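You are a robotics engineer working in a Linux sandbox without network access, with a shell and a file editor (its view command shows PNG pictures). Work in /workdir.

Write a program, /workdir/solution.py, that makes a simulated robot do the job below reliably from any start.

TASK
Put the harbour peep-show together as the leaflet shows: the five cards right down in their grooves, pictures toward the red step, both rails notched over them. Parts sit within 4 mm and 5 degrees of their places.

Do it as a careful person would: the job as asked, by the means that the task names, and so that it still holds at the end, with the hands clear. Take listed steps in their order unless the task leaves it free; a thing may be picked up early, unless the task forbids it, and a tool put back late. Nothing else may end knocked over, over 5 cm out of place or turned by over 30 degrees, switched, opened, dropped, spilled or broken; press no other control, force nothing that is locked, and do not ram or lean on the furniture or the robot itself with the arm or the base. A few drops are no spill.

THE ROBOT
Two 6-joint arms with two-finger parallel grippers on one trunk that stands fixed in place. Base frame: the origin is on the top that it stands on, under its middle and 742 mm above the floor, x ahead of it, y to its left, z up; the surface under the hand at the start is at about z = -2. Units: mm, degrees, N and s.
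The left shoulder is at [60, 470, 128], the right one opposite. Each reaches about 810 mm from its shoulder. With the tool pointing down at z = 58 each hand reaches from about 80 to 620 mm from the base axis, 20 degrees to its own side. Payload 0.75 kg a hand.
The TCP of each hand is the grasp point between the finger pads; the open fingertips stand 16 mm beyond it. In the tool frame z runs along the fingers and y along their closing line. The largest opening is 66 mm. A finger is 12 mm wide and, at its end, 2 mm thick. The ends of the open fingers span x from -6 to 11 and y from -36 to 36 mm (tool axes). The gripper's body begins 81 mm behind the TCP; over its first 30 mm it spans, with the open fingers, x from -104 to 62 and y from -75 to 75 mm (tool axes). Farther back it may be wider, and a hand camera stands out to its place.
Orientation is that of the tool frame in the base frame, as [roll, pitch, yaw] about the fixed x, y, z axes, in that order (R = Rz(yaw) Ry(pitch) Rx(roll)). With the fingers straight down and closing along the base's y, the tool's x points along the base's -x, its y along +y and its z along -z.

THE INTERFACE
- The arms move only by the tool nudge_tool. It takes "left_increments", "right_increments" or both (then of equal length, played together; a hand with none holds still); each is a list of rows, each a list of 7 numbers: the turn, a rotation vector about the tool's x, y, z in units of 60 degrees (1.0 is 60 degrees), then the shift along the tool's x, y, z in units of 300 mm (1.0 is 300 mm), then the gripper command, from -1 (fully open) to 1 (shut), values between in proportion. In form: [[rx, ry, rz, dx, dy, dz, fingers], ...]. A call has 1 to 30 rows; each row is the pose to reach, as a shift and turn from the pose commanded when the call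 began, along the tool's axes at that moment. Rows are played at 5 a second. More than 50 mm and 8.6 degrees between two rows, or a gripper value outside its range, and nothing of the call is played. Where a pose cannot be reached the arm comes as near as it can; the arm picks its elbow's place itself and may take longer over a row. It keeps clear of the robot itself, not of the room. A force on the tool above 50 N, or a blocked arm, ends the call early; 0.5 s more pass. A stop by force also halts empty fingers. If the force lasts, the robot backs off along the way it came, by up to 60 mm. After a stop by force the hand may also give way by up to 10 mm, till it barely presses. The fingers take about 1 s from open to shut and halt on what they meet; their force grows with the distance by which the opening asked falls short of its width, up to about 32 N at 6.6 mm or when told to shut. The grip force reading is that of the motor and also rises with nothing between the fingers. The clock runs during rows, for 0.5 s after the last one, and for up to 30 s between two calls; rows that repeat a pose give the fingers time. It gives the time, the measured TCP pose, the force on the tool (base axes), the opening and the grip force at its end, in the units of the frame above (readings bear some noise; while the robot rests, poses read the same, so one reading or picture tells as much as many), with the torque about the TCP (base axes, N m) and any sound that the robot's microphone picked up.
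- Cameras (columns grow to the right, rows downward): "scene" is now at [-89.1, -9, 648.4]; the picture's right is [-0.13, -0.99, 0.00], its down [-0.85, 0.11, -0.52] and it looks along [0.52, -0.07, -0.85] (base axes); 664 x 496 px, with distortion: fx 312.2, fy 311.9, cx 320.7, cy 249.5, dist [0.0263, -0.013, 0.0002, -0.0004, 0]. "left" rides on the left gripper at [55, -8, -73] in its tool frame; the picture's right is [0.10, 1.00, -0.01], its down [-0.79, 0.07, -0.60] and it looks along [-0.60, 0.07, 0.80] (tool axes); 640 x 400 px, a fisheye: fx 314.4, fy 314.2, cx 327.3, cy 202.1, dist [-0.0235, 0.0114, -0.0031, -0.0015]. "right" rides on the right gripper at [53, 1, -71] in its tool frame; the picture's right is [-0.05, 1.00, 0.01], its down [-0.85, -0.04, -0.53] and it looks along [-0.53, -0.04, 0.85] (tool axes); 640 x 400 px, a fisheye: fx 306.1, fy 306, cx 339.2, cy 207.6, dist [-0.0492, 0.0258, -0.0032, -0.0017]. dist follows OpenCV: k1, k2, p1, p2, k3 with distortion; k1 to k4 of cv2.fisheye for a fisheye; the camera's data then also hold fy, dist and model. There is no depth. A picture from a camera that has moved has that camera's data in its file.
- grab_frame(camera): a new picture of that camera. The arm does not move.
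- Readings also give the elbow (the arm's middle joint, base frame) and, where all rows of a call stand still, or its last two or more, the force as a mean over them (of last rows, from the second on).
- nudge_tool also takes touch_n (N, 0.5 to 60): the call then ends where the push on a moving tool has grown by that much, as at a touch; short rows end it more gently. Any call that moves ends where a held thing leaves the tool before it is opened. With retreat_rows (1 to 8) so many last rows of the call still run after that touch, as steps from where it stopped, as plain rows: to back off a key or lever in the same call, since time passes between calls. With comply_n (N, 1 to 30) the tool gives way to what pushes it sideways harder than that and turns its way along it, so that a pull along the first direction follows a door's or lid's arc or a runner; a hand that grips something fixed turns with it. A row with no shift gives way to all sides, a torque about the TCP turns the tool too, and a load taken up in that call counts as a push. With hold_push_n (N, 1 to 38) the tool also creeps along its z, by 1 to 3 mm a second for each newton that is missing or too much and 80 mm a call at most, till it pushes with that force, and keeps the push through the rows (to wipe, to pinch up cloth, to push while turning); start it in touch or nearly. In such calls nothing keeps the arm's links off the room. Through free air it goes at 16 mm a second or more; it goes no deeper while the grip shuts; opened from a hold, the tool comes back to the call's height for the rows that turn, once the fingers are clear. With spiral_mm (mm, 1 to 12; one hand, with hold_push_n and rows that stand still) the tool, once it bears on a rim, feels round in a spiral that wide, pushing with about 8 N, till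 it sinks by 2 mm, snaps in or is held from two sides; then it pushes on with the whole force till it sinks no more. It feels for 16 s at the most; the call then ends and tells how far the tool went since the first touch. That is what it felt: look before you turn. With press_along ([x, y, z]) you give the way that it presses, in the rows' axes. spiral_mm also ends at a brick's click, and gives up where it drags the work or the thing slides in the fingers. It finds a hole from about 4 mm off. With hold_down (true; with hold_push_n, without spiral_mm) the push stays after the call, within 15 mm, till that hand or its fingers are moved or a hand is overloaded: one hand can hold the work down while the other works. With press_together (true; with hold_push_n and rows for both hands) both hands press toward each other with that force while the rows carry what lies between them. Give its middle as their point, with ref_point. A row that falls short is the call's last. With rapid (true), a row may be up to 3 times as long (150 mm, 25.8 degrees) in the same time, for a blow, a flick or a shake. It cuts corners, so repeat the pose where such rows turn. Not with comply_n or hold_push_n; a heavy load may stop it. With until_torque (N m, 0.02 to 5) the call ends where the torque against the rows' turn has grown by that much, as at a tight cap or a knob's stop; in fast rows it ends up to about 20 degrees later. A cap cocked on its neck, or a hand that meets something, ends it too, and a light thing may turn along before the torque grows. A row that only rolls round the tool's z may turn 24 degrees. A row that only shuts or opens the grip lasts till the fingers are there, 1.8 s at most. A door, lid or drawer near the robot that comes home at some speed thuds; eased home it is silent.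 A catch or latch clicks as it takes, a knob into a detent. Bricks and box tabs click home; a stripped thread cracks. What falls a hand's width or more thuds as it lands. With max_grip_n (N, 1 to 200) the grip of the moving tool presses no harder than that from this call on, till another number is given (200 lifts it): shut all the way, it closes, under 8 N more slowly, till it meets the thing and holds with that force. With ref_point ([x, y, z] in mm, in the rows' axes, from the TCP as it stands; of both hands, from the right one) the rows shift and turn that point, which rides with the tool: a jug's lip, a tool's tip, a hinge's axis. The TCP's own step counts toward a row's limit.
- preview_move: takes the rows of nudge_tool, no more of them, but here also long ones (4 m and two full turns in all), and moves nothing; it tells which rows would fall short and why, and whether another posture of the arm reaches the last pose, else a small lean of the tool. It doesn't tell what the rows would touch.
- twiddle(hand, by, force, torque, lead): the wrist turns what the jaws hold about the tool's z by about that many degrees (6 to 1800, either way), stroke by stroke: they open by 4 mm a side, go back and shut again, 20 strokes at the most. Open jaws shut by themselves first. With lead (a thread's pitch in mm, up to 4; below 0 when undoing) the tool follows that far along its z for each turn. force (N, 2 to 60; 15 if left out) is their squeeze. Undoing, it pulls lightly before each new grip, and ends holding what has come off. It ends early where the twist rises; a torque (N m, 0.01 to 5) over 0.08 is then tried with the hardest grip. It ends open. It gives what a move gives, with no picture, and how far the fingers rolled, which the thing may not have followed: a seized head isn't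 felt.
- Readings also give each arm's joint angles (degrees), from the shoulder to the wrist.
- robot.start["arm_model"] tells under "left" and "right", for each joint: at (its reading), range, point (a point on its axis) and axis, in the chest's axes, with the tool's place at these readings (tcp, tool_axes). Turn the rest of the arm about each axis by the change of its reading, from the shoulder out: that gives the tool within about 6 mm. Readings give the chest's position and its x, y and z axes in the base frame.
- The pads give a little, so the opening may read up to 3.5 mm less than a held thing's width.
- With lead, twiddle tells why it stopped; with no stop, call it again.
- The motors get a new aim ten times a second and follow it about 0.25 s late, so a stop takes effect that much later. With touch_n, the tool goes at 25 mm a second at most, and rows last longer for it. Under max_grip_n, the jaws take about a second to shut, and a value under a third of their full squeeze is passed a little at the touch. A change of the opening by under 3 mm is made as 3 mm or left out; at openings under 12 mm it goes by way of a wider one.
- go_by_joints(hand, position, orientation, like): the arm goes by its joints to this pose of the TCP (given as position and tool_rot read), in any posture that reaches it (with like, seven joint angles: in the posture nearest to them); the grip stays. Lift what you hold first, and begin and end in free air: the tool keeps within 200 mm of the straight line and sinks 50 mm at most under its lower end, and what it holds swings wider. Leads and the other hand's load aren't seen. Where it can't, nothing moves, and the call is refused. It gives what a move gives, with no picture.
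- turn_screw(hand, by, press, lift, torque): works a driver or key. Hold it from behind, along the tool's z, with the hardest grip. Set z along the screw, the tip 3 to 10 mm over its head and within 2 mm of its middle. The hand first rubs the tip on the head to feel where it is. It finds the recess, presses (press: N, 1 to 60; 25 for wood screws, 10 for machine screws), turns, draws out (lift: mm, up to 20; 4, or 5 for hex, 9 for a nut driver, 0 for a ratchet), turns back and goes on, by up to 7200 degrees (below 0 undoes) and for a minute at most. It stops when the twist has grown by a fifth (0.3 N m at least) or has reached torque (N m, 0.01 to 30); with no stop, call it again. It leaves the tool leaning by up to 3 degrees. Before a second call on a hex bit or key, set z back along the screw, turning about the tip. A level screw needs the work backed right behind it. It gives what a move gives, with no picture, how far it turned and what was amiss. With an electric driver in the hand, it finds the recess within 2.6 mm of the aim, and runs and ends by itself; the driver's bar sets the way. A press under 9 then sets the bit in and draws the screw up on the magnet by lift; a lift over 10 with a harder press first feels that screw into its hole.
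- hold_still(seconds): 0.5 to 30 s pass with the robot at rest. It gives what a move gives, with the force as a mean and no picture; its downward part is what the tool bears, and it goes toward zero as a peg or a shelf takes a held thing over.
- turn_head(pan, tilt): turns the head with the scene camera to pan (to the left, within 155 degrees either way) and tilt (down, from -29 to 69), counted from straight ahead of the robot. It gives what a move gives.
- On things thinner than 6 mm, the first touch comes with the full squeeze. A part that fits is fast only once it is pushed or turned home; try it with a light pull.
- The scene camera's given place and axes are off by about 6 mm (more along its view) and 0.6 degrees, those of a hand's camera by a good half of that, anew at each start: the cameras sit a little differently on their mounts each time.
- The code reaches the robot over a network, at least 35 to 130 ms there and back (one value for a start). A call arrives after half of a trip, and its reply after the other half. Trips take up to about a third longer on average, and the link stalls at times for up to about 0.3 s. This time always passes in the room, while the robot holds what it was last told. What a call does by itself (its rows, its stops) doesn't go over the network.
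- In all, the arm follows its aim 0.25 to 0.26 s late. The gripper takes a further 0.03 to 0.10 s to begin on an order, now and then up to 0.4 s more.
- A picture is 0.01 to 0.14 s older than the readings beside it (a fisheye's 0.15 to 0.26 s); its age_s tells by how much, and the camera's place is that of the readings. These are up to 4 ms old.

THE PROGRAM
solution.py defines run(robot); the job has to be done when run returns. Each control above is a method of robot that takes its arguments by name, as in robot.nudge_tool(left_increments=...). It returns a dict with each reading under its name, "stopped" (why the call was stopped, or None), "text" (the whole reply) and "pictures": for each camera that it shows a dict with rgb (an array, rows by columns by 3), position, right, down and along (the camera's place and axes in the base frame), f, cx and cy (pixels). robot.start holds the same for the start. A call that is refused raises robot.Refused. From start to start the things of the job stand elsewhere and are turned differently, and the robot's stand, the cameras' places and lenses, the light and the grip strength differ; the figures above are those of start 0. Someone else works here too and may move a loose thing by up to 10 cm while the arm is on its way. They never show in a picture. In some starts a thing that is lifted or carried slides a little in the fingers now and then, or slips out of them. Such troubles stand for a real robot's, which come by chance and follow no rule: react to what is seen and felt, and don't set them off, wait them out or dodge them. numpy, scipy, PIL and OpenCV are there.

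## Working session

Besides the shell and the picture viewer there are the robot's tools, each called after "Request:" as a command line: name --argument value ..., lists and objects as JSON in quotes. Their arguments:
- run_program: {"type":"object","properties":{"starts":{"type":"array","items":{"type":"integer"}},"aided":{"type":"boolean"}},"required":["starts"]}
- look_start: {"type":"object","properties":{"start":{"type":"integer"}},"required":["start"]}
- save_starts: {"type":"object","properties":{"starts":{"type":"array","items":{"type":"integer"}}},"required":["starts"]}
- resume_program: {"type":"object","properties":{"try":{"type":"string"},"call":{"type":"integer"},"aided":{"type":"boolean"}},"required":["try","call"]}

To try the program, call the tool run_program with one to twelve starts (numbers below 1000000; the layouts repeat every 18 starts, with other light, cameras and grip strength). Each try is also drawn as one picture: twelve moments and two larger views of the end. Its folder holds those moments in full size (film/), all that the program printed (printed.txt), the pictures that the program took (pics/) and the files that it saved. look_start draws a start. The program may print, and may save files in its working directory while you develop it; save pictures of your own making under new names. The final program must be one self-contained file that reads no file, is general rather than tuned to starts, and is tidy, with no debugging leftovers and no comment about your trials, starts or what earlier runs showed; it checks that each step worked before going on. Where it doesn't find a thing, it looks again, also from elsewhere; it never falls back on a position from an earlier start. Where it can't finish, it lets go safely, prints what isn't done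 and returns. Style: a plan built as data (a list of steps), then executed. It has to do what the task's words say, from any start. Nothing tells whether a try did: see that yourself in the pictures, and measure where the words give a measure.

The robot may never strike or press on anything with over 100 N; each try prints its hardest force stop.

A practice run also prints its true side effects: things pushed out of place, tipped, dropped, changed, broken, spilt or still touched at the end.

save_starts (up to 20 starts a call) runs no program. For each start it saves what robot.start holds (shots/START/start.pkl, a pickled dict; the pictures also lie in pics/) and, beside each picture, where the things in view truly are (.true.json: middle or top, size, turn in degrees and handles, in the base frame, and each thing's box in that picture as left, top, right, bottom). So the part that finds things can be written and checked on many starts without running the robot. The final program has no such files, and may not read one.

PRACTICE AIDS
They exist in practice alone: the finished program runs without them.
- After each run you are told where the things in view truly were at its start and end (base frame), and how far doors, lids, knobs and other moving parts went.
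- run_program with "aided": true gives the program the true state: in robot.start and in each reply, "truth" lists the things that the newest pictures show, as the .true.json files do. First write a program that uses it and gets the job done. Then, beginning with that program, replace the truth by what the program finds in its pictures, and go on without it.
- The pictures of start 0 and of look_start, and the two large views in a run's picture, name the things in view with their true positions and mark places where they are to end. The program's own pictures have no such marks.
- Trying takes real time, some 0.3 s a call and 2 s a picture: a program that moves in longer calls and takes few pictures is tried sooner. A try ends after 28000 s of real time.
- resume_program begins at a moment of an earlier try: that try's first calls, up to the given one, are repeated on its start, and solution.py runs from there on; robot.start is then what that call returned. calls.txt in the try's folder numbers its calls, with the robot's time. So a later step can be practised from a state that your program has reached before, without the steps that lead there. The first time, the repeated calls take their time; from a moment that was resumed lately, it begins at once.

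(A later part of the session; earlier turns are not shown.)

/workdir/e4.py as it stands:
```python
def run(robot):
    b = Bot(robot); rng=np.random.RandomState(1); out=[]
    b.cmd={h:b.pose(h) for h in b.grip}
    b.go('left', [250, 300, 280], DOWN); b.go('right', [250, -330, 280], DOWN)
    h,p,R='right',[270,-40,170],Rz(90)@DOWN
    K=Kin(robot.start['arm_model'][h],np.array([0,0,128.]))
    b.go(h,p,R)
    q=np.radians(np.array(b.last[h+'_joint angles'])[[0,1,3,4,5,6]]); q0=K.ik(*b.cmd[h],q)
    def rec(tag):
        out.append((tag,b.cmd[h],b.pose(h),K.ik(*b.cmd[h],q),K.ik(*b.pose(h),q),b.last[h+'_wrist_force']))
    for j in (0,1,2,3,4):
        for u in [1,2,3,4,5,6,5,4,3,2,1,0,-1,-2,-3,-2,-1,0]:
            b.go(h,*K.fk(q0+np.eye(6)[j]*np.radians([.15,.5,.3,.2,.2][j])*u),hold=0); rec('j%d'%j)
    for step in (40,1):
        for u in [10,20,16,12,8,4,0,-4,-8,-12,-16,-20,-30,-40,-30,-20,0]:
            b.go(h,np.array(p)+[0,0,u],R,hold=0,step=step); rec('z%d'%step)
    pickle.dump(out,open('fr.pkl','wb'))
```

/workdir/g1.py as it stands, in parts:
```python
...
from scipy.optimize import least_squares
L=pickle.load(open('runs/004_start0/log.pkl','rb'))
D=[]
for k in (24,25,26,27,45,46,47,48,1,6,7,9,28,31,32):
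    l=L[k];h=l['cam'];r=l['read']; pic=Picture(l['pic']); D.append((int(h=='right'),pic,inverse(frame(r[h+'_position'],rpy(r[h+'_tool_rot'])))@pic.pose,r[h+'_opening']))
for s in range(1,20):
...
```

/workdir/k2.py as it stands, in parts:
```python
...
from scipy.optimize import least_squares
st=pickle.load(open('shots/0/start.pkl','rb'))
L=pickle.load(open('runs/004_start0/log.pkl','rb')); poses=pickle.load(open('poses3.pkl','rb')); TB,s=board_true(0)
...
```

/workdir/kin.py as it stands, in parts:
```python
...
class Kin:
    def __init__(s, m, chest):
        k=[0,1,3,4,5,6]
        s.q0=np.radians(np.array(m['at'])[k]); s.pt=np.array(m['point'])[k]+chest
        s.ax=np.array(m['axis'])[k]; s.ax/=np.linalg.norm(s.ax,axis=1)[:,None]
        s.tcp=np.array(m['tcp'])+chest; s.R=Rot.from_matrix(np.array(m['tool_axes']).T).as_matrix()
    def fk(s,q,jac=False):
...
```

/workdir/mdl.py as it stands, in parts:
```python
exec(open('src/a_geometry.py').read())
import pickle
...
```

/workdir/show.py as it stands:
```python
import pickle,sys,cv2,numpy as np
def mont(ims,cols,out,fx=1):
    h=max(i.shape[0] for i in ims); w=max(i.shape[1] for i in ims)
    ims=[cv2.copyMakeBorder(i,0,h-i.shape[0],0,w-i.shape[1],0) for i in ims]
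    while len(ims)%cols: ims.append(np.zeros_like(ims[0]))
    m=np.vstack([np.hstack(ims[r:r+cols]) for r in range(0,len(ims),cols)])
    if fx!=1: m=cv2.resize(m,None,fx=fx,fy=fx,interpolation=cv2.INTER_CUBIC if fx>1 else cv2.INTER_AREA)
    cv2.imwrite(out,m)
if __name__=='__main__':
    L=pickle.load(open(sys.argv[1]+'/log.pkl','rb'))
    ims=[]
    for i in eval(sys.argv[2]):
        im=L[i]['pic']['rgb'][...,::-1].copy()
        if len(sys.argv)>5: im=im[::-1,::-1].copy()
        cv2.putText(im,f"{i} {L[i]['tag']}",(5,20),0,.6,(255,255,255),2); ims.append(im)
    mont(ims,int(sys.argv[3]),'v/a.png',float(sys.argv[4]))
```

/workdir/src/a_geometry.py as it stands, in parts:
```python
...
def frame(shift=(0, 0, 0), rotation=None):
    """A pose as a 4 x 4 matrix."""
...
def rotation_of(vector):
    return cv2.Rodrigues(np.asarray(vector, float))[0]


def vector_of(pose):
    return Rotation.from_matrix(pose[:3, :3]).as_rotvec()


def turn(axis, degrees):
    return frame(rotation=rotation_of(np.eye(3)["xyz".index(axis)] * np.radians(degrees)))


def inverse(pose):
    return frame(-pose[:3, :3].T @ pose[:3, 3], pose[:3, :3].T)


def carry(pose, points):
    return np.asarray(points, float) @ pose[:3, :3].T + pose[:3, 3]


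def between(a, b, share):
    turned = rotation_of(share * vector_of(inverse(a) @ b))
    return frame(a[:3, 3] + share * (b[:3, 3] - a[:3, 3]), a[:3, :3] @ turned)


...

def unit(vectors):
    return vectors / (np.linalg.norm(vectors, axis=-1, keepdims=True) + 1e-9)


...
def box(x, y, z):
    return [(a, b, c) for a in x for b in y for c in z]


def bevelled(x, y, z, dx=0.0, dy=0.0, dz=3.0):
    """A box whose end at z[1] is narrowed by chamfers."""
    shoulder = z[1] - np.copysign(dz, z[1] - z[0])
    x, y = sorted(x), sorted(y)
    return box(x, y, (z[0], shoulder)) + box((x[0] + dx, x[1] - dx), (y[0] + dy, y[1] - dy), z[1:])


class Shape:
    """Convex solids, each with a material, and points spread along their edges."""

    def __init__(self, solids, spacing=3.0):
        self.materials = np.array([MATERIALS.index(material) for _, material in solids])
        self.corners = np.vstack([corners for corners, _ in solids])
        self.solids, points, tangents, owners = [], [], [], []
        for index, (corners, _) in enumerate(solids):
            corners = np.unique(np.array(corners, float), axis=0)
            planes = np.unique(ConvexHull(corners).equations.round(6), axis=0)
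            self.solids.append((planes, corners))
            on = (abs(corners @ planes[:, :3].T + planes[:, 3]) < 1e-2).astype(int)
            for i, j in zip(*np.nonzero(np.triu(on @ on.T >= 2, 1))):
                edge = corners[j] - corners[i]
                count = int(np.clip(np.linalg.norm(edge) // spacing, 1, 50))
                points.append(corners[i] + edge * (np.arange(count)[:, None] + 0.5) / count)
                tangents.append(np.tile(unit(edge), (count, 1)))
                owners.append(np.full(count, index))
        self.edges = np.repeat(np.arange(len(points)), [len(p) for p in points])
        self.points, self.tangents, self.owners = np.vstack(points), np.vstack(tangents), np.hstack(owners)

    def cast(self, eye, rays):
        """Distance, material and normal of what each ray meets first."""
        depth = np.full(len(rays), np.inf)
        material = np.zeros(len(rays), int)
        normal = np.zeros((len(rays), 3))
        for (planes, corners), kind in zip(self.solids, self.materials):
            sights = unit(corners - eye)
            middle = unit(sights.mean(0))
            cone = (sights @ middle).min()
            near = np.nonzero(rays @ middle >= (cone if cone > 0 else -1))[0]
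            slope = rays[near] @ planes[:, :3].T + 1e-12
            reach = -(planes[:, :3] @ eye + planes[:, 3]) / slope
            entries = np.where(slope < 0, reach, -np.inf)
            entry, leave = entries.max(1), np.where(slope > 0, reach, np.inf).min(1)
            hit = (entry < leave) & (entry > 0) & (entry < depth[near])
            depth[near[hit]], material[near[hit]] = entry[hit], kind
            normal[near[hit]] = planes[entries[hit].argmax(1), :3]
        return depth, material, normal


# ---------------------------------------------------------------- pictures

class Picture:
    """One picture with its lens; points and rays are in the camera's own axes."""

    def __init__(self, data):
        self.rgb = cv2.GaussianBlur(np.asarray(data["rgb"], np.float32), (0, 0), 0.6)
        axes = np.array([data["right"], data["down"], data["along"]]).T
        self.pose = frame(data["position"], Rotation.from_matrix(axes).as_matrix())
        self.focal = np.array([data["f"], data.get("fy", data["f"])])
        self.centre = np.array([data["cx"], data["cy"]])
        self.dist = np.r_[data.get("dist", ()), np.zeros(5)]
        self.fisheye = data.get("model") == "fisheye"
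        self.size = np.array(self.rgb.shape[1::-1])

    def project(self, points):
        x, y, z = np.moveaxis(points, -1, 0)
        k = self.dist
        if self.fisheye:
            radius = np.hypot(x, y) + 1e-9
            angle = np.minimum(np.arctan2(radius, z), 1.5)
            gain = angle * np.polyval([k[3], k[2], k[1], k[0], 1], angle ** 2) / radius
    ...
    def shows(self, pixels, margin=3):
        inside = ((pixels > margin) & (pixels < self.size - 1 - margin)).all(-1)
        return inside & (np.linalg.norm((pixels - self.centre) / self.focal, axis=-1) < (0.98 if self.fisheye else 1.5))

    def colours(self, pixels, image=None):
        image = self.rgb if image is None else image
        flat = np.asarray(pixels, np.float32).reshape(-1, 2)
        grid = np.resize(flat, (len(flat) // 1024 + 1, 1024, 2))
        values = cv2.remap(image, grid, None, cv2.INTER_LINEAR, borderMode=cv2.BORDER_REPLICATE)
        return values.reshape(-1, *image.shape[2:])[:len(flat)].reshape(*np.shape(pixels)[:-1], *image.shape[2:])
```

View /workdir/v/a.png

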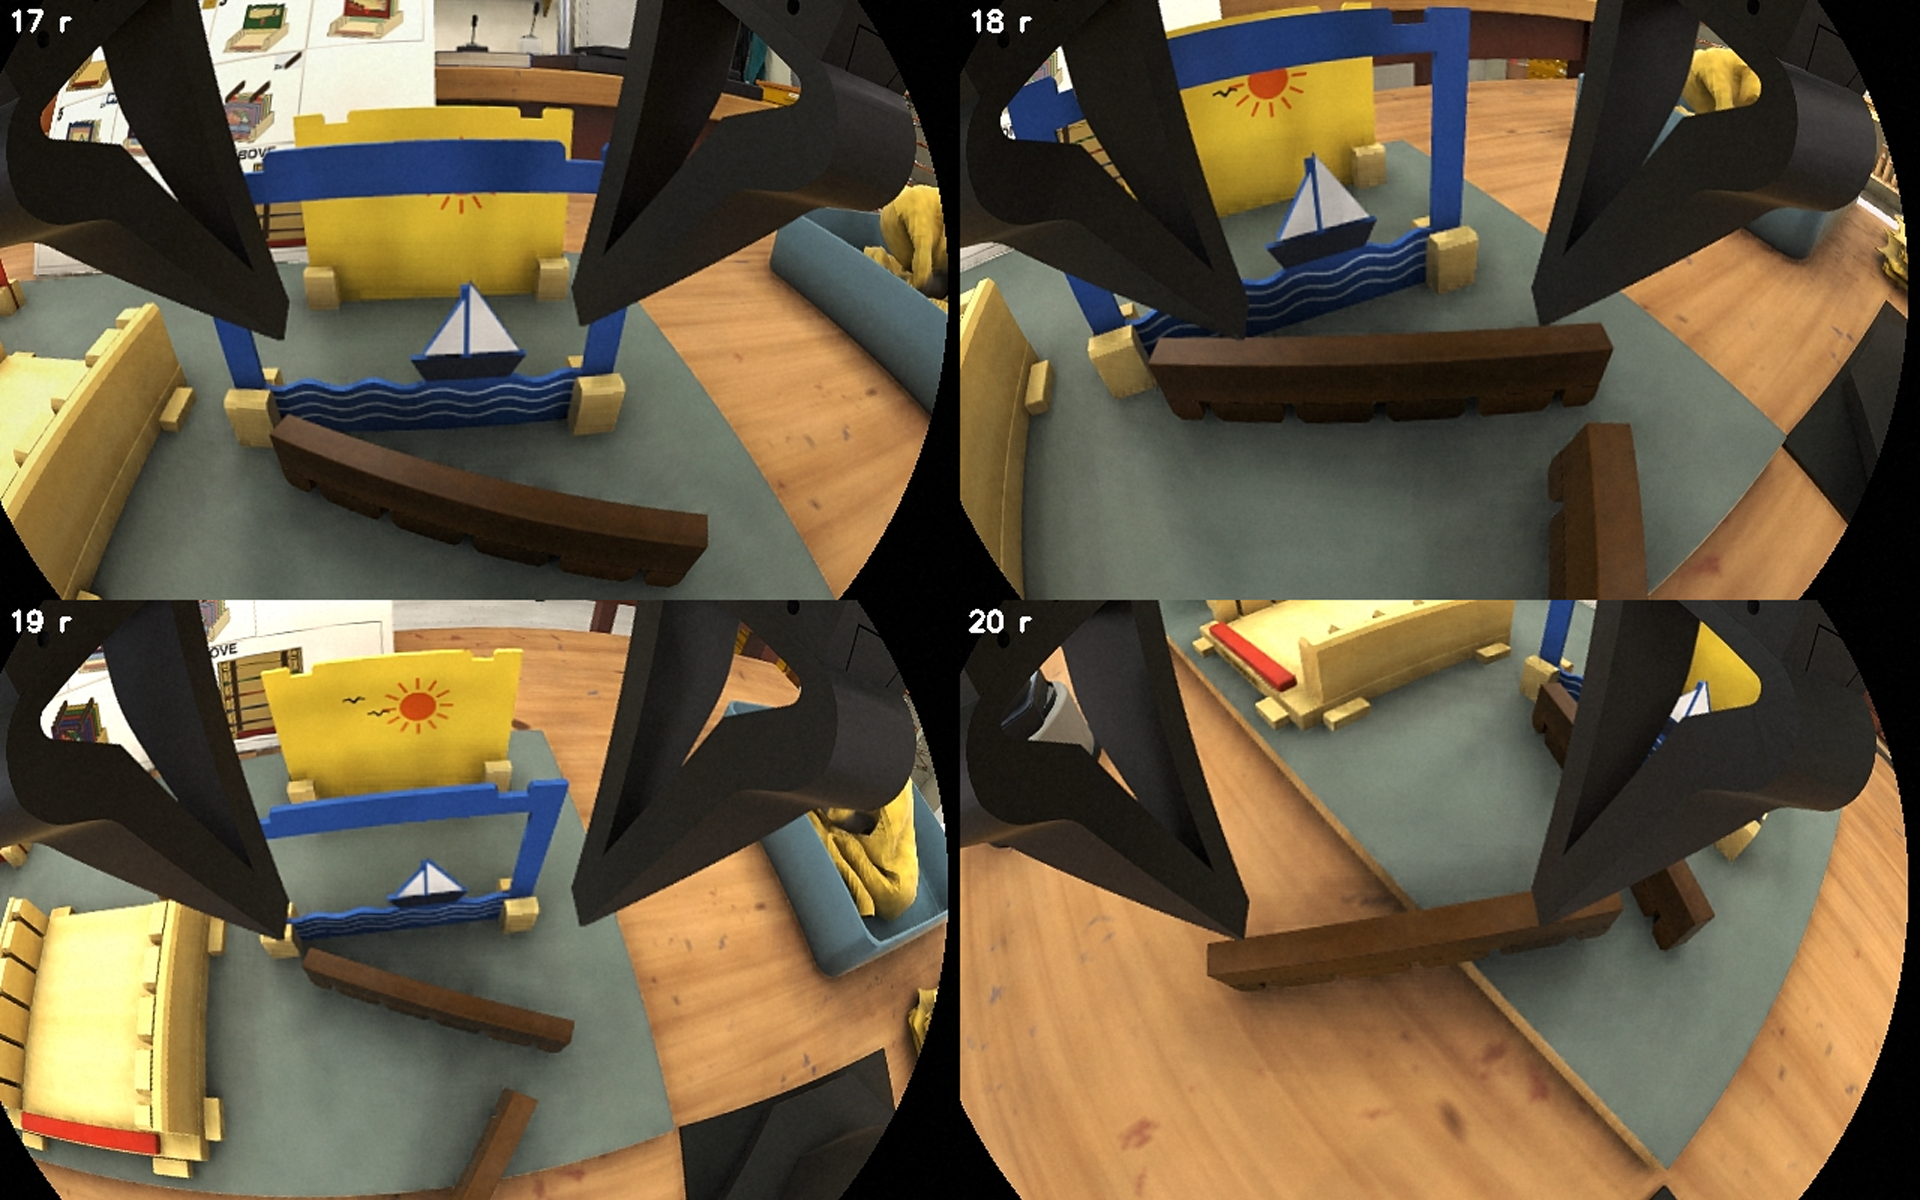

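```bash
cd /workdir && df -h . | tail -1 && python3 - <<'E'
import re
s=open('src/a_geometry.py').read()
a=s.index('class Shape:'); b=s.index('# ---------------------------------------------------------------- pictures')
s=s[:a]+'''class Shape:
    """Convex solids, each with a material, and points spread along their edges."""

    def __init__(self, solids, spacing=3.0, back=None):
        self.back = back
        self.materials = np.array([MATERIALS.index(material) for _, material in solids])
        self.corners = np.vstack([corners for corners, _ in solids])
        self.centres = np.array([np.mean(corners, 0) for corners, _ in solids])
        self.radii = np.array([np.linalg.norm(c - np.mean(c, 0), axis=1).max() for c, _ in solids])
        self.planes, points, tangents, owners = [], [], [], []
        for (corners, _), material in zip(solids, self.materials):
            corners = np.unique(np.array(corners, float), axis=0)
            planes = np.unique(ConvexHull(corners).equations.round(6), axis=0)
            self.planes.append(planes)
            on = (abs(corners @ planes[:, :3].T + planes[:, 3]) < 1e-2).astype(int)
            for i, j in zip(*np.nonzero(np.triu(on @ on.T >= 2, 1))):
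                edge = corners[j] - corners[i]
                count = int(np.clip(np.linalg.norm(edge) // spacing, 1, 50))
                points.append(corners[i] + edge * (np.arange(count)[:, None] + 0.5) / count)
                tangents.append(np.tile(unit(edge), (count, 1)))
                owners.append(np.full(count, material))
        real = np.hstack(owners) != MATERIALS.index("vague")
        self.edges = np.repeat(np.arange(len(points)), [len(p) for p in points])[real]
        self.points, self.tangents = np.vstack(points)[real], np.vstack(tangents)[real]

    def cast(self, eye, rays):
        """Distance, material and normal of what each ray meets first."""
        depth = np.full(len(rays), np.inf)
        material = np.zeros(len(rays), int)
        normal = np.zeros((len(rays), 3))
        sights = self.centres - eye
        passes = (sights @ rays.T) ** 2 > ((sights ** 2).sum(1) - self.radii ** 2)[:, None]
        for index in np.nonzero(passes.any(1))[0]:
            planes, near = self.planes[index], np.nonzero(passes[index])[0]
            slope = planes[:, :3] @ rays[near].T + 1e-12
            reach = -(planes[:, :3] @ eye + planes[:, 3])[:, None] / slope
            entries = np.where(slope < 0, reach, -np.inf)
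            entry, leave = entries.max(0), np.where(slope > 0, reach, np.inf).min(0)
            hit = (entry < leave) & (entry > 0) & (entry < depth[near])
            depth[near[hit]], material[near[hit]] = entry[hit], self.materials[index]
            normal[near[hit]] = planes[entries[:, hit].argmax(0), :3]
        if self.back:
            material[(normal[:, 0] > 0.9) & (material != MATERIALS.index("vague"))] = MATERIALS.index(self.back)
        return depth, material, normal


'''+s[b:]
s=s.replace('''def unit(vectors):''','''def adjoint(pose):
    """Takes a small shift and turn in the pose's own axes to the axes that it is given in."""
    rotation = pose[:3, :3]
    return np.block([[rotation, np.cross(pose[:3, 3], rotation.T).T], [np.zeros((3, 3)), rotation]])


def unit(vectors):''')
s=s.replace('''        self.size = np.array(self.rgb.shape[1::-1])
''','''        self.size = np.array(self.rgb.shape[1::-1])
        self.sharp = tone(self.rgb)
        self.soft = tone(cv2.GaussianBlur(self.rgb, (0, 0), 1.8))
        smooth = cv2.GaussianBlur(self.rgb, (0, 0), 1.0)
        high, low = smooth.max(2), smooth.min(2)
        black = ((high < 62) & (high - low < 0.22 * high + 3)).astype(np.uint8)
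        self.black = cv2.morphologyEx(black, cv2.MORPH_OPEN, np.ones((5, 5))).astype(np.float32)
''')
s=s.replace('''class Picture:''','''def tone(rgb):
    """Logarithmic colour, in which brightness counts for less than hue."""
    logs = np.log(np.asarray(rgb, np.float32) + 15)
    return logs - 0.4 * logs.mean(-1, keepdims=True)


class Picture:''')
s=s.replace('''    def colours(self, pixels, image=None):
        image = self.rgb if image is None else image
        flat = np.asarray(pixels, np.float32).reshape(-1, 2)
        grid = np.resize(flat, (len(flat) // 1024 + 1, 1024, 2))
        values = cv2.remap(image, grid, None, cv2.INTER_LINEAR, borderMode=cv2.BORDER_REPLICATE)
        return values.reshape(-1, *image.shape[2:])[:len(flat)].reshape(*np.shape(pixels)[:-1], *image.shape[2:])''','''
def read(image, pixels):
    """The image's values at any array of pixel positions."""
    flat = np.asarray(pixels, np.float32).reshape(-1, 2)
    grid = np.resize(flat, (len(flat) // 1024 + 1, 1024, 2))
    values = cv2.remap(image, grid, None, cv2.INTER_LINEAR, borderMode=cv2.BORDER_REPLICATE)
    return values.reshape(-1, *image.shape[2:])[:len(flat)].reshape(*np.shape(pixels)[:-1], *image.shape[2:])''')
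open('src/a_geometry.py','w').write(s)
E
cat > src/b_kit.py <<'E'
# ---------------------------------------------------------------- the kit
# Proportions of the kit; its true size is measured. Stage and board: x away from the red step, z up
# from the board's top. Cards and rails: x through the part, y along it, z up from its lower edge.

COLOURS = {
    "unknown": (0, 0, 0), "vague": (0, 0, 0), "robot": (35, 35, 33), "wood": (245, 215, 115),
    "groove": (85, 62, 28), "step": (205, 45, 30), "felt": (112, 124, 110), "ply": (215, 160, 95),
    "rail": (80, 48, 27), "card back": (185, 160, 130), "yellow": (250, 225, 50), "green": (70, 165, 60),
    "red": (215, 55, 35), "blue": (45, 95, 190), "purple": (110, 50, 125)}
MATERIALS = list(COLOURS)
PALETTE = np.array(list(COLOURS.values()), float)

HANDS = ("left", "right")
CARDS = ("blue", "green", "purple", "red", "yellow")
RAILS = ("first rail", "second rail")

BOARD_X, BOARD_Y, BOARD_DEPTH = (-98.7, 221.3), (-340.2, 341.2), 14.0
HOLDERS = ((161.4, -215.1), (51.2, -205.5), (161.6, 226.8), (61.2, 201.3), (-39.3, 216.4))
PITCH = 28.0
GROOVES = 6.0 + PITCH * np.arange(2, -3, -1)
FLOOR, WALL_TOP = 11.7, 46.6
CARD_TOP, CARD_BAR, NOTCH_FLOOR, NOTCH_Y = 112.0, 96.0, 106.0, 52.1
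RAIL_TOP, RAIL_TEETH = 27.0, 12.0
SCENERY = {"blue": (20, 72), "green": (42, 85), "purple": (8, CARD_BAR), "red": (18, 70)}


def stage_shape():
    solids = [(box((-80.3, 80), (-85.4, 85.4), (0, FLOOR)), "wood"),
              (box((-78.7, -68), (-60, 60), (FLOOR, 18.2)), "step")]
    cuts = np.sort(np.r_[GROOVES - 1.9, GROOVES + 1.9, GROOVES[2] - 72.2, GROOVES[2] + 72.2])
    for side in (-1, 1):
        teeth = (side * 66, side * 76)
        solids.append((bevelled(cuts[[0, -1]], (side * 76, side * 85.4), (FLOOR, WALL_TOP), dy=2.1, dz=2.7), "wood"))
        solids += [(bevelled(x, teeth, (FLOOR, WALL_TOP), dx=2.1, dz=3.7), "wood") for x in cuts.reshape(-1, 2)]
        solids += [(box(x, (side * 66.2, side * 76), (14, 43)), "groove") for x in cuts[1:-1].reshape(-1, 2)]
    return Shape(solids)


def board_shape():
    solids = [(box(BOARD_X, BOARD_Y, (-1, 0)), "felt"), (box(BOARD_X, BOARD_Y, (-BOARD_DEPTH, -1)), "ply")]
    for a in (-1, 1):
        for b in (-1, 1):
            solids.append((box((a * 81.6, a * 91), (b * 49.4, b * 73), (0, 6.3)), "wood"))
            solids.append((box((a * 44.5, a * 68.1), (b * 86.6, b * 96), (0, 6.3)), "wood"))
            solids += [(bevelled((x + a * 2.2, x + a * 12), (y + b * 59.2, y + b * 77.4), (0, 23.6), dx=0.8, dz=2.1),
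                        "wood") for x, y in HOLDERS]
    return Shape(solids)


def card_shape(colour):
    thick, wide = (-1.6, 1.6), (-75.1, 75.1)
    sill, scenery = SCENERY.get(colour, (CARD_BAR, CARD_BAR))
    solids = [(box(thick, wide, (0, sill)), colour), (box(thick, wide, (CARD_BAR, NOTCH_FLOOR)), colour),
              (box(thick, (-45.4, 45.4), (NOTCH_FLOOR, CARD_TOP)), colour)]
    solids += [(box(thick, (side * 58.9, side * 75.1), (NOTCH_FLOOR, CARD_TOP)), colour) for side in (-1, 1)]
    if scenery > sill:
        solids += [(box(thick, (side * 62.3, side * 75.1), (sill, CARD_BAR)), colour) for side in (-1, 1)]
        solids.append((box((-1.5, 1.5), (-62.3, 62.3), (sill, scenery)), "vague"))
    return Shape(solids, back="card back")


def rail_shape():
    notches = GROOVES - GROOVES[2]
    cuts = np.sort(np.r_[notches - 2, notches + 2, -70, 70])
    teeth = [(bevelled((-6, 6), y, (RAIL_TEETH, 0), dy=2.0, dz=3.5), "rail") for y in cuts.reshape(-1, 2)]
    return Shape(teeth + [(box((-6, 6), (-70, 70), (RAIL_TEETH, RAIL_TOP)), "rail")], spacing=2.0)


def hand_shape(opening):
    """The fingers' ends at this opening, and roughly the rest of the gripper; in tool axes and true size."""
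    end = np.array(box((-0.6, 9.3), (-0.3, 1.2), (16,)) + box((-14.2, 18), (3.2, 17.4), (-25,)))
    root = np.array(box((-16, 22), (1, 26), (-22,)) + box((-30, 30), (0, 42), (-81,)))
    solids = [((corners + (0, opening / 2, 0)) * (1, side, 1), material)
              for side in (-1, 1) for corners, material in ((end, "robot"), (root, "vague"))]
    return Shape(solids + [(box((-40, 40), (-75, 75), (-115, -81)), "vague")], spacing=2.0)


SHAPES = {"board": board_shape(), "stage": stage_shape(), **{card: card_shape(card) for card in CARDS},
          **dict.fromkeys(RAILS, rail_shape())}
E
cat > src/c_belief.py <<'E'
# ---------------------------------------------------------------- kinematics

class Chain:
    """One arm's six joints; angles are in radians."""

    MOVING = [0, 1, 3, 4, 5, 6]

    def __init__(self, start, hand):
        model = start["arm_model"][hand]
        chest = frame(start["chest position"], np.array(start["chest axes"]).T)
        self.rest = np.radians(model["at"])[self.MOVING]
        self.limits = np.radians(model["range"])[self.MOVING]
        self.points = carry(chest, model["point"])[self.MOVING]
        self.axes = unit(np.array(model["axis"])[self.MOVING] @ chest[:3, :3].T)
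        self.tool = chest @ frame(model["tcp"], np.array(model["tool_axes"]).T)
        self.tool[:3, :3] = rotation_of(vector_of(self.tool))
        self.shoulder = self.points[1]
        self.wrist = carry(inverse(self.tool), self.points[4])

    def forward(self, joints):
        """The tool's pose, and the twist in base axes that each joint gives it."""
        pose, points, axes = np.eye(4), [], []
        for point, axis, angle in zip(self.points, self.axes, joints - self.rest):
            points.append(carry(pose, point))
            axes.append(pose[:3, :3] @ axis)
            rotation = rotation_of(axis * angle)
            pose = pose @ frame(point - rotation @ point, rotation)
        return pose @ self.tool, np.hstack([np.cross(points, axes), axes]).T

    def stretch(self, pose):
        return np.linalg.norm(carry(pose, self.wrist) - self.shoulder)

    def solve(self, goal, joints):
        """The joints for a pose, found from those given; None if there are none."""
        for _ in range(40):
            pose, twists = self.forward(joints)
            step = inverse(pose) @ goal
            error = np.r_[step[:3, 3], vector_of(step)]
            if abs(error).max() < 1e-5:
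                return joints
            change = np.linalg.lstsq(adjoint(inverse(pose)) @ twists, error, rcond=None)[0]
            joints = joints + change * min(1, 0.4 / abs(change).max())
        return None


# ---------------------------------------------------------------- where everything is

def spread(mm, degrees):
    """Standard deviations of a shift and a turn; each is one number, or one for every axis."""
    return np.r_[np.broadcast_to(mm, 3), np.radians(np.broadcast_to(degrees, 3))]


class Belief:
    """A Kalman filter over a tree of poses: the kit and its size, the cameras, and the arms' reading errors."""

    SLOP = spread(0.9, 0.25)

    def __init__(self, chains):
        self.chains = chains
        names = [*SHAPES, "scene camera", *(hand + part for hand in HANDS for part in ("", " arm", " camera"))]
        self.slots = {name: slice(1 + 6 * i, 7 + 6 * i) for i, name in enumerate(names)}
        self.cov = np.zeros((1 + 6 * len(names),) * 2)
        self.scale, self.cov[0, 0] = 0.95, 0.03 ** 2
        self.parent, self.local, self.joints, self.offsets = {}, {}, {}, {}
        for hand in HANDS:
            slot = self.slots[hand + " arm"]
            self.joints[hand], self.offsets[hand] = chains[hand].rest, np.zeros(6)
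            self.cov[slot, slot] = np.diag(np.radians([1.0, 1.2, 1.2, 2.2, 2.2, 2.2]) ** 2)
            self.put(hand, None, np.eye(4), self.SLOP)

    def copy(self):
        twin = copy.copy(self)
        twin.__dict__.update({key: copy.copy(value) for key, value in vars(self).items()})
        return twin

    def size(self, name):
        return self.scale if name in SHAPES else 1.0

    def motion(self, name):
        """A thing's pose, and its twist in base axes for a change of each unknown."""
        if name is None:
            return np.eye(4), np.zeros((6, len(self.cov)))
        pose, twists = self.motion(self.parent[name])
        if name in HANDS:
            pose, twists[:, self.slots[name + " arm"]] = self.chains[name].forward(self.joints[name] + self.offsets[name])
        pose = pose @ self.local[name]
        twists[:, self.slots[name]] = adjoint(pose)
        return pose, twists

    def pose(self, name, at=(0, 0, 0)):
        """The pose of a thing, or of a point of its shape."""
        return self.motion(name)[0] @ frame(self.size(name) * np.array(at))

    def relative(self, name, viewer):
        """A thing's pose as a viewer sees it, and its apparent twist in its own axes."""
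        (pose, twists), (eye, eye_twists) = self.motion(name), self.motion(viewer)
        twists = adjoint(inverse(pose)) @ (twists - eye_twists)
        if name in SHAPES:
            twists[:3, 0] += carry(inverse(pose), eye[:3, 3]) / self.scale
        return inverse(eye) @ pose, twists

    def rewrite(self, name, rows):
        mapping = np.eye(len(self.cov))
        mapping[self.slots[name]] = rows
        self.cov = mapping @ self.cov @ mapping.T

    def put(self, name, parent, local, doubt, about=(0, 0, 0)):
        """Sets a thing down anew, at a pose in its parent's proportions."""
        self.parent[name], self.local[name] = parent, frame(self.size(parent) * local[:3, 3], local[:3, :3])
        rows = np.zeros((6, len(self.cov)))
        if parent in SHAPES:
            rows[:3, 0] = local[:3, 3] @ local[:3, :3]
        self.rewrite(name, rows)
        self.loosen(name, doubt, self.pose(name, about))

    def hang(self, name, parent):
        """From now on the thing moves with this parent."""
        (pose, twists), (base, base_twists) = self.motion(name), self.motion(parent)
        self.parent[name], self.local[name] = parent, inverse(base) @ pose
        self.rewrite(name, adjoint(inverse(pose)) @ (twists - base_twists))

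    def loosen(self, name, doubt, about=None):
        """The thing may have moved by so much, along and round the axes of the given pose."""
        root = np.diag(doubt) if about is None else adjoint(inverse(self.pose(name)) @ about) * doubt
        self.cov[self.slots[name], self.slots[name]] += root @ root.T

    def follow(self, hand, joints):
        """Takes new joint readings; what was known of the arm's passing error fades as it moves."""
        kept = np.exp(-0.01 - np.linalg.norm(joints - self.joints[hand]) / 0.6)
        self.joints[hand], self.local[hand] = joints, between(np.eye(4), self.local[hand], kept)
        self.rewrite(hand, kept * np.eye(len(self.cov))[self.slots[hand]])
        self.loosen(hand, self.SLOP * np.sqrt(1 - kept ** 2))

    def root(self):
        values, vectors = np.linalg.eigh(self.cov)
        return vectors * np.sqrt(np.maximum(values, 0))

    def shift(self, change):
        self.scale += change[0]
        for hand in HANDS:
            self.offsets[hand] = self.offsets[hand] + change[self.slots[hand + " arm"]]
        for name, local in self.local.items():
            step = change[self.slots[name]]
            self.local[name] = local @ frame(step[:3], rotation_of(step[3:]))
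E
cat > src/d_vision.py <<'E'
# ---------------------------------------------------------------- matching shapes to pictures

class Outline:
    """The points on a thing's edges that should show in a picture, with the colours on either side."""

    def __init__(self, eyes, camera, name):
        self.name, self.viewer, self.picture = name, camera + " camera", eyes.pictures[camera]
        shape, size = eyes.shapes[name], eyes.belief.size(name)
        pose = eyes.belief.relative(name, self.viewer)[0]
        places = carry(pose, size * shape.points)
        index = np.nonzero(self.picture.shows(self.picture.project(places)))[0]
        places = places[index]
        pixels = self.picture.project(places)
        along = self.picture.project(places + shape.tangents[index] @ pose[:3, :3].T) - pixels
        normals = unit(along)[:, ::-1] * (-1, 1)
        probes = pixels[:, None] + normals[:, None] * np.array([[-1.3], [-0.05], [0.05], [1.3]])
        depth, material, colour = eyes.expect(camera, probes)
        distance = np.linalg.norm(places, axis=1)
        jumps = np.linalg.norm(np.diff(colour, axis=1), axis=2)
        good = depth[:, 1:3].min(1) > distance - 0.6
        good &= (jumps[:, 1] > 20) & (jumps[:, 0] < 18) & (jumps[:, 2] < 18)
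        good &= (material != MATERIALS.index("vague")).all(1)
        good &= np.linalg.norm(along, axis=1) * distance > 0.25 * self.picture.focal[0]
        if name not in HANDS:
            good &= (material != MATERIALS.index("robot")).all(1) & (read(self.picture.black, probes).max(1) < 0.5)
        self.points, self.edges = shape.points[index[good]], shape.edges[index[good]]
        self.normals, self.zoom = normals[good], self.picture.focal[0] / distance[good]
        self.tones, self.known = tone(colour[good, 1:3]), material[good, 1:3, None] > 0
        if name in HANDS:
            self.known = material[good, 1:3, None] == MATERIALS.index("robot")
        self.targets = self.found = None

    def likeness(self, image, pixels, gap, chosen=slice(None)):
        """How well the picture at these pixels shows each point's edge, from 0 to 1."""
        sides = [read(image, pixels + sign * gap * self.normals[chosen]) for sign in (-1, 1)]
        due = [np.where(self.known[chosen, i], self.tones[chosen, i], side) for i, side in enumerate(sides)]
        seen, due = sides[1] - sides[0], due[1] - due[0]
        strength, full = (np.sqrt(np.einsum("...i,...i", v, v)) + 1e-3 for v in (seen, due))
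        agreement = np.maximum(np.einsum("...i,...i", seen, due) / strength / full, 0)
        return agreement ** 3 * np.minimum(strength / (0.5 * full + 0.06), 1)

    def linear(self, belief):
        """The points' pixels, how they move across their edges with the thing's twist, and that twist."""
        pose, twists = belief.relative(self.name, self.viewer)
        points = belief.size(self.name) * self.points
        pixels = self.picture.project(carry(pose, points + 0.01 * np.eye(4)[:, None, 1:]))
        slopes = ((pixels[1:] - pixels[0]) * self.normals).sum(2).T / 0.01
        return pixels[0], np.hstack([slopes, np.cross(points, slopes)]), twists

    def match(self, belief, reach):
        """Seeks each point's edge in the picture, so many pixels to either side."""
        pixels = self.linear(belief)[0]
        steps = np.arange(-reach - 1.5, reach + 1.6, 0.5)
        lines = pixels + steps[:, None, None] * self.normals
        profile = read(self.picture.rgb, lines)
        slope = np.linalg.norm(profile[4:] - profile[:-4], axis=2)
        likeness = self.likeness(self.picture.sharp, lines[3:-3], 1.3)
        peaks = (slope[1:-1] >= slope[2:]) & (slope[1:-1] > slope[:-2]) & (slope[1:-1] > 9) & (likeness > 0.3)
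        score = peaks * likeness * np.exp(-(steps[3:-3, None] / reach) ** 2)
        best, each = score.argmax(0), np.arange(len(pixels))
        before, top, after = (slope[best + i, each] for i in range(3))
        low, high = profile[best, each].sum(1), profile[best + 6, each].sum(1)
        glare = 0.25 * (high - low) / (high + low + 1)
        offset = steps[best + 3] + np.clip(0.25 * (before - after) / np.minimum(before - 2 * top + after, -1e-6), -1, 1)
        self.targets, self.found = pixels + self.normals * (offset + glare)[:, None], score.max(0) > 0

    def misses(self, pixels):
        return np.where(self.found, ((pixels - self.targets) * self.normals).sum(1), 1e3)

    def evidence(self, belief, tolerance):
        """Normal equations in the unknowns, allowing for outliers and for errors that points share."""
        pixels, slopes, twists = self.linear(belief)
        misses = self.misses(pixels)
        weights = 1 / (1 + (misses / np.hypot(tolerance, 0.3 * self.zoom)) ** 2) ** 2
        sharing = np.bincount(self.edges, weights)[self.edges]
        weights /= 0.35 ** 2 + sharing * (0.25 ** 2 + (0.2 * self.zoom) ** 2)
        matrix, vector = slopes.T @ (slopes * weights[:, None]), slopes.T @ (weights * misses)
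        damping = np.linalg.inv(np.eye(6) + matrix * spread(0.12, 0.05) ** 2)
        return twists.T @ damping @ matrix @ twists, twists.T @ damping @ vector


class Eyes:
    """Keeps the belief in line with the newest pictures."""

    def __init__(self, belief):
        self.belief, self.pictures, self.shapes = belief, {}, dict(SHAPES)
        self.random = np.random.default_rng(0)

    def expect(self, camera, pixels):
        """Distance, material and colour that the belief predicts at these pixels."""
        belief, eye = self.belief, self.belief.pose(camera + " camera")
        rays = self.pictures[camera].rays(pixels).reshape(-1, 3) @ eye[:3, :3].T
        depth, material, up = np.full(len(rays), np.inf), np.zeros(len(rays), int), np.zeros(len(rays))
        for name, shape in self.shapes.items():
            if name in belief.local:
                pose, size = belief.pose(name), belief.size(name)
                reach, kind, normal = shape.cast(carry(inverse(pose), eye[:3, 3]) / size, rays @ pose[:3, :3])
                nearer = reach * size < depth
                depth[nearer], material[nearer] = reach[nearer] * size, kind[nearer]
                up[nearer] = normal[nearer] @ pose[2, :3]
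        colour = PALETTE[material] * (0.68 + 0.32 * np.maximum(up, 0))[:, None]
        grid = pixels.shape[:-1]
        return depth.reshape(grid), material.reshape(grid), colour.reshape(*grid, 3)

    def outlines(self, cameras, names):
        outlines = [Outline(self, camera, name) for camera in cameras for name in names]
        return [outline for outline in outlines if len(outline.points) > 5]

    def search(self, outlines, root):
        """Tries many states that the belief allows; gives the best, in standard deviations."""
        views = [outline.linear(self.belief) for outline in outlines]
        count = sum(len(outline.points) for outline in outlines)
        swing = sum(twists.T @ slopes.T @ slopes @ twists for _, slopes, twists in views) / count
        values, modes = np.linalg.eigh(root.T @ swing @ root)
        if values.sum() < 1.0:
            return np.zeros(len(root))
        modes, widths = modes[:, values > 0.2], np.sqrt(values[values > 0.2])
        picks = [np.nonzero(self.random.random(len(outline.points)) < 240 / count)[0] for outline in outlines]

        def rate(states, soft):
            total = 0
            for outline, chosen in zip(outlines, picks):
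                pose, twists = self.belief.relative(outline.name, outline.viewer)
                points = self.belief.size(outline.name) * outline.points
                middle, steps = points.mean(0), states @ (twists @ root @ modes).T
                turned = (points[chosen] - middle) @ Rotation.from_rotvec(-steps[:, 3:]).as_matrix()
                moved = turned + (middle + steps[:, :3] + np.cross(steps[:, 3:], middle))[:, None]
                pixels = outline.picture.project(carry(pose, moved))
                image, gap = (outline.picture.soft, 3.0) if soft else (outline.picture.sharp, 1.6)
                total = total + outline.likeness(image, pixels, gap, chosen).sum(1)
            return total / sum(map(len, picks)) - 0.002 * (states ** 2).sum(1)

        trials = int(np.clip(20 * np.prod(1 + widths), 200, 4000))
        states = np.vstack([0 * widths, 1.2 * self.random.normal(size=(trials, len(widths)))])
        for radius, keep in ((2.0, 30), (1.2, 12), (0.7, 6), (0.4, 3)):
            best = states[np.argsort(-rate(states, soft=radius > 1 and widths.max() > 2.5))[:keep]]
            jitter = self.random.normal(size=(min(trials, 600) // keep, keep, len(widths)))
            states = np.vstack([best, *(best + jitter * np.minimum(radius / widths, 0.5))])
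        return modes @ states[rate(states, soft=False).argmax()]

    def align(self, cameras, names, least=0.45):
        """Fits these things to the pictures. Gives the share of their edges that was found, or None if
        they are out of sight; a poor fit leaves the belief as it was."""
        outlines = self.outlines(cameras, names)
        if sum(len(outline.points) for outline in outlines) < 25:
            return None
        before, belief, root = self.belief.copy(), self.belief, self.belief.root()
        state = self.search(outlines, root)
        belief.shift(root @ state)
        matrix = np.eye(len(root))
        for reach, renew in ((4, state.any()), (3, False), (2, True)):
            outlines = self.outlines(cameras, names) if renew else outlines
            for outline in outlines:
                outline.match(belief, reach)
            for tolerance in (reach, 0.7 * reach, 0.5 * reach):
                matrix, vector = np.eye(len(root)), state.copy()
                for outline in outlines:
                    weight, pull = outline.evidence(belief, tolerance)
                    matrix += root.T @ weight @ root
                    vector += root.T @ pull
                step = -np.linalg.solve(matrix, vector)
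                state += step
                belief.shift(root @ step)
        belief.cov = root @ np.linalg.solve(matrix, root.T)
        hits = [abs(o.misses(o.linear(belief)[0])) < np.hypot(1.0, 0.4 * o.zoom) for o in outlines]
        share = sum(map(np.sum, hits)) / max(sum(map(len, hits)), 25)
        if share < least:
            vars(belief).update(vars(before))
        return share
E
cat > dev.py <<'E'
import glob,pickle,time,json,copy,sys
for f in sorted(glob.glob('/workdir/src/[a-y]_*.py')): exec(compile(open(f).read(),f,'exec'))
from show import mont
np.set_printoptions(precision=2, suppress=True, linewidth=200)
BOARDS=pickle.load(open('/workdir/boards.pkl','rb'))
def board_true(s):
    b=BOARDS[s%18]; return frame(b[:3])@turn('z',b[3]+.15), b[4]*.95
def six(T): return np.r_[T[:3,3],np.degrees(vector_of(T))]
def reading(r,h): return frame(r[h+'_position'],Rotation.from_euler('xyz',r[h+'_tool_rot'],degrees=True).as_matrix())
def overlay(eyes,cam,f=2,names=None):
    pic=eyes.pictures[cam]; im=cv2.resize(np.clip(pic.rgb[...,::-1],0,255).astype(np.uint8),None,fx=f,fy=f,interpolation=cv2.INTER_CUBIC)
    for o in eyes.outlines([cam],names or [n for n in eyes.shapes if n in eyes.belief.local]):
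        o.match(eyes.belief,2); uv=o.linear(eyes.belief)[0]; ok=abs(o.misses(uv))<np.hypot(1,.4*o.zoom)
        for u,k in zip((uv+.5)*f-.5,ok): cv2.circle(im,(int(u[0]*16),int(u[1]*16)),12,(255,255,0) if k else (255,0,255),-1,cv2.LINE_AA,4)
    return im if cam=='scene' else im[::-1,::-1].copy()
E
sed -i '1i import copy\n' src/a_geometry.py
cat > t2.py <<'E'
from dev import *
st=pickle.load(open('shots/0/start.pkl','rb')); L=pickle.load(open('runs/004_start0/log.pkl','rb'))
ch={h:Chain(st,h) for h in HANDS}; B=Belief(ch); E=Eyes(B)
for h in HANDS: B.put(h+' camera',h,inverse(reading(st,h))@Picture(st['pictures'][h]).pose,spread(3,.35))
B.put('scene camera',None,Picture(st['pictures']['scene']).pose,spread((5,5,8),.6))
TB,s=board_true(0); print(six(TB),s)
B.put('board',None,TB@frame((7,-6,4))@turn('z',2),spread((10,10,7),(.15,.15,3)))
ims=[]
for k,l in enumerate(L):
    r=l['read'];c=l['cam']; t=time.time()
    for h in HANDS: B.follow(h,ch[h].solve(reading(r,h),np.radians(r[h+'_joint angles'])[Chain.MOVING])); E.shapes[h]=hand_shape(r[h+'_opening'])
    E.pictures={c:Picture(l['pic'])}; o={}
    if c in HANDS: o['f']=E.align([c],[c])
    T0=inverse(B.pose('stage'))@B.pose(c if c in HANDS else 'scene camera')
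    o['b']=E.align([c],['board','stage'],.3)
    T1=inverse(B.pose('stage'))@B.pose(c if c in HANDS else 'scene camera')
    if k==0:
        for n,p in zip(('yellow','blue','red','purple','green'),HOLDERS): B.put(n,'board',frame((*p,0)),spread((.3,1,.2),(.1,1.5,.2)))
        B.put('first rail','board',frame((-1,-218,0))@turn('z',-24),spread((4,4,.5),(.5,.5,4)))
    for n in CARDS+RAILS[:1]: o[n[:2]]=E.align([c],[n])
    print(k,c[0],six(inverse(T0)@T1).round(1),' '.join(f'{a}{b:.2f}' for a,b in o.items() if b is not None),round(B.scale,4),round(time.time()-t,1))
    if k in (0,5,18,22): ims.append(overlay(E,c,1.5))
print(six(B.pose('board')),six(B.local['stage']),np.degrees(B.offsets['left']),np.degrees(B.offsets['right']),six(B.local['first rail']))
mont(ims,2,'v/a.png')
E
python3 t2.py
```

```text
/dev/vda        252G  1.6G   80G   2% /
[230.85 -23.1   11.34   0.     0.     5.38] 0.95Traceback (most recent call last):
  File "/workdir/t2.py", line 14, in <module>
    T0=inverse(B.pose('stage'))@B.pose(c if c in HANDS else 'scene camera')
               ~~~~~~^^^^^^^^^
  File "/workdir/src/c_belief.py", line 92, in pose
    return self.motion(name)[0] @ frame(self.size(name) * np.array(at))
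           ~~~~~~~~~~~^^^^^^
  File "/workdir/src/c_belief.py", line 83, in motion
    pose, twists = self.motion(self.parent[name])
                               ~~~~~~~~~~~^^^^^^
KeyError: 'stage'
```

```bash
cd /workdir && sed -i "s/^ims=\[\]/ims=[]; B.put('stage','board',np.eye(4),spread((.6,.6,.1),(.05,.05,.4)))/" t2.py && export OMP_NUM_THREADS=1 OPENBLAS_NUM_THREADS=1 && python3 t2.py
```

```text
[230.85 -23.1   11.34   0.     0.     5.38] 0.95
0 s [ 19.7 -15.5   3.8   0.3  -0.5  -1.7] b0.59 bl0.91 gr0.72 pu0.94 re0.98 ye0.50 fi0.92 0.9394 0.6
1 r [-0.   1.5  0.8  0.4  0.5 -0.4] f1.00 b0.82 bl0.93 gr0.19 pu0.89 fi0.95 0.9385 0.6
2 r [ 0.3  0.2 -0.6  0.   0.  -0. ] f0.94 b0.84 gr0.61 fi0.92 0.9395 0.3
3 r [-0.6 -0.3 -0.6  0.1 -0.1  0.1] f0.99 b0.83 fi0.91 0.9423 0.3
4 r [ 0.3  0.5 -0.2 -0.2 -0.1 -0.1] f1.00 b0.78 bl0.84 pu0.83 re0.98 ye0.78 fi0.80 0.9435 0.3
5 r [-0.2  0.5 -0.3 -0.1 -0.1 -0. ] f1.00 b0.81 gr0.80 pu0.83 re0.92 0.9449 0.3
6 r [ 0.1  0.3  0.   0.  -0.1 -0. ] f1.00 b0.84 gr0.76 pu0.99 0.945 0.3
7 r [-0.2  0.3 -0.3  0.   0.  -0.1] f0.99 b0.91 gr0.73 pu0.98 0.9457 0.2
8 r [-0.2  0.6  0.2 -0.  -0.   0.1] f1.00 b0.87 gr0.63 pu0.87 0.9457 0.2
9 r [-0.3 -0.3 -0.1  0.   0.   0. ] f0.99 b0.92 gr0.48 0.946 0.2
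10 r [ 0.3  0.5 -0.  -0.  -0.  -0.1] f1.00 b0.82 gr0.77 pu0.97 0.9461 0.3
11 r [-0.4 -0.2 -0.1 -0.   0.   0. ] f0.98 b0.80 bl0.88 gr0.69 pu0.85 fi0.96 0.9463 0.3
12 r [-1.  -0.2  0.1 -0.  -0.1 -0. ] f0.97 b0.77 bl0.79 gr0.81 pu0.94 re0.92 fi0.94 0.947 0.3
13 r [-0.4  0.1 -0.1  0.   0.  -0. ] f1.00 b0.79 bl0.85 gr0.61 pu0.86 fi0.95 0.947 0.3
14 r [ 0.6  0.1 -0.2  0.  -0.2  0. ] f1.00 b0.60 bl0.19 ye0.62 0.948 0.2
15 r [-0.4 -0.2 -0.2  0.  -0.2 -0. ] f1.00 b0.80 bl0.76 ye0.51 0.9474 0.2
16 r [ 0.1  0.  -0.2  0.1 -0.1  0.1] f1.00 b0.87 bl0.99 ye0.59 fi0.89 0.9475 0.2
17 r [ 0.  -0.3 -0.1  0.1 -0.3  0.1] f0.98 b0.84 bl0.95 ye0.92 fi0.76 0.9471 0.2
18 r [-0.3 -0.1  0.5 -0.  -0.1  0.1] f1.00 b0.86 bl0.99 fi0.76 0.9468 0.2
19 r [-0.3  0.1 -0.2 -0.1  0.  -0. ] f1.00 b0.83 bl0.99 ye0.59 fi0.85 0.9469 0.3
20 r [-0.2 -0.4 -0.1 -0.   0.1  0.3] f0.93 b0.84 fi0.77 0.9473 0.2
21 r [ 0.2  0.4  0.3 -0.1 -0.  -0.1] f0.86 b0.79 bl0.87 gr0.62 pu0.98 fi0.78 0.9473 0.3
22 r [-0.3  0.4 -0.3 -0.  -0.   0. ] f0.99 b0.78 bl0.64 gr0.59 re0.94 ye0.24 fi0.99 0.9476 0.3
23 r [-0.1 -0.1 -0.1 -0.  -0.  -0. ] f0.98 b0.78 bl0.68 gr0.33 pu0.67 re0.64 ye0.41 fi0.94 0.9475 0.4
24 r [-0.2 -0.1 -0.1 -0.  -0.1 -0. ] f1.00 b0.80 bl0.85 re0.98 ye0.25 fi0.81 0.9474 0.3
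25 r [ 0.1  0.  -0.1  0.   0.   0. ] f0.96 b0.80 bl0.87 re0.96 ye0.73 fi0.79 0.9474 0.2
26 r [-0.   0.1 -0.2 -0.1  0.  -0. ] f1.00 b0.79 bl0.81 re0.94 ye0.83 fi0.88 0.9474 0.2
27 r [ 0.  -0.  -0.   0.1 -0.  -0. ] f0.79 b0.80 bl0.85 re0.97 ye0.44 fi0.82 0.9473 0.2
28 l [ 5.9 -5.9 -1.9  0.2 -4.5  2.8] f1.00 b0.79 bl0.92 gr0.67 pu0.86 fi0.90 0.9474 0.6
29 l [-0.1 -0.6 -0.2  0.2 -0.1 -0.1] f0.94 b0.75 bl0.75 pu0.91 re1.00 ye0.60 0.9474 0.3
30 l [-0.3  0.3  0.   0.3 -0.1 -0. ] f1.00 b0.80 bl0.87 ye1.00 fi0.96 0.9474 0.2
31 l [-0.3 -0.5 -0.  -0.  -0.   0.1] f1.00 b0.84 bl0.93 fi0.91 0.9474 0.2
32 l [-0.3 -0.9 -0.  -0.1  0.   0.1] f1.00 b0.83 bl0.96 fi0.93 0.9475 0.3
33 l [-0.2  0.2 -0.2  0.1 -0.  -0.1] f0.99 b0.81 bl0.86 fi0.90 0.9475 0.2
34 l [-0.4  0.4 -0.1 -0.1 -0.   0. ] f1.00 b0.81 bl0.87 gr0.62 pu0.82 fi0.96 0.9476 0.3
35 l [-1.  -0.  -0.1  0.1 -0.3  0.1] f0.96 b0.74 gr0.90 pu0.95 0.9478 0.2
36 l [-0.4  0.1 -0.1 -0.   0.  -0. ] f1.00 b0.80 bl0.89 gr0.62 pu0.77 fi0.93 0.9478 0.3
37 l [ 2.5  2.6 -0.3 -0.   0.   0.2] f0.94 b0.83 re0.98 0.9478 0.2
38 l [ 0.1 -0.6 -0.6 -0.1  0.1 -0. ] f1.00 b0.85 pu1.00 re0.70 0.9479 0.2
39 l [ 0.3 -0.5 -0.9  0.   0.1  0. ] f1.00 b0.86 gr0.71 pu0.83 re0.95 fi0.70 0.9479 0.3
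40 l [ 0.8 -0.8 -1.1  0.   0.1 -0.1] f1.00 b0.82 gr0.76 pu0.93 fi0.44 0.9478 0.3
41 l [-0.1  0.4 -0.3  0.  -0.   0. ] f1.00 b0.75 gr0.70 pu0.71 re0.96 fi0.71 0.9477 0.3
42 l [-0.  -0.5  0.5  0.1 -0.1  0.1] f0.95 b0.79 bl0.89 gr0.37 pu0.77 re0.79 ye0.93 fi0.88 0.9478 0.4
43 l [ 0.3 -0.5  0.2  0.   0.1 -0.1] f1.00 b0.78 bl0.93 gr0.70 pu0.80 re0.96 ye0.35 fi0.90 0.9479 0.4
44 l [0.7 0.  0.2 0.1 0.1 0. ] f0.97 b0.70 bl0.46 gr0.65 pu0.32 re0.81 ye0.04 fi0.82 0.9478 0.4
45 l [-0.3  0.5 -0.1 -0.2  0.   0.1] f1.00 b0.75 re0.97 ye0.10 0.9477 0.2
46 l [ 0.  -0.2 -0.1 -0.1  0.   0. ] f0.88 b0.75 re0.96 ye0.11 0.9477 0.2
47 l [-0.1 -0.1 -0.1  0.  -0.  -0. ] f0.80 b0.77 re0.96 ye0.16 0.9477 0.2
48 l [ 0.   0.  -0.1 -0.   0.  -0. ] f0.88 b0.76 re0.96 ye0.16 0.9477 0.2
[232.11 -23.27  10.72   0.01  -0.01   4.81] [ 0.02  0.23 -0.12 -0.01 -0.04  0.03] [ 1.93  0.16 -0.4  -4.08 -1.32 -2.05] [-0.53  0.08 -0.07  0.46  0.62 -0.27] [  -2.39 -207.75   -0.36    0.17    0.32  -24.34]
```

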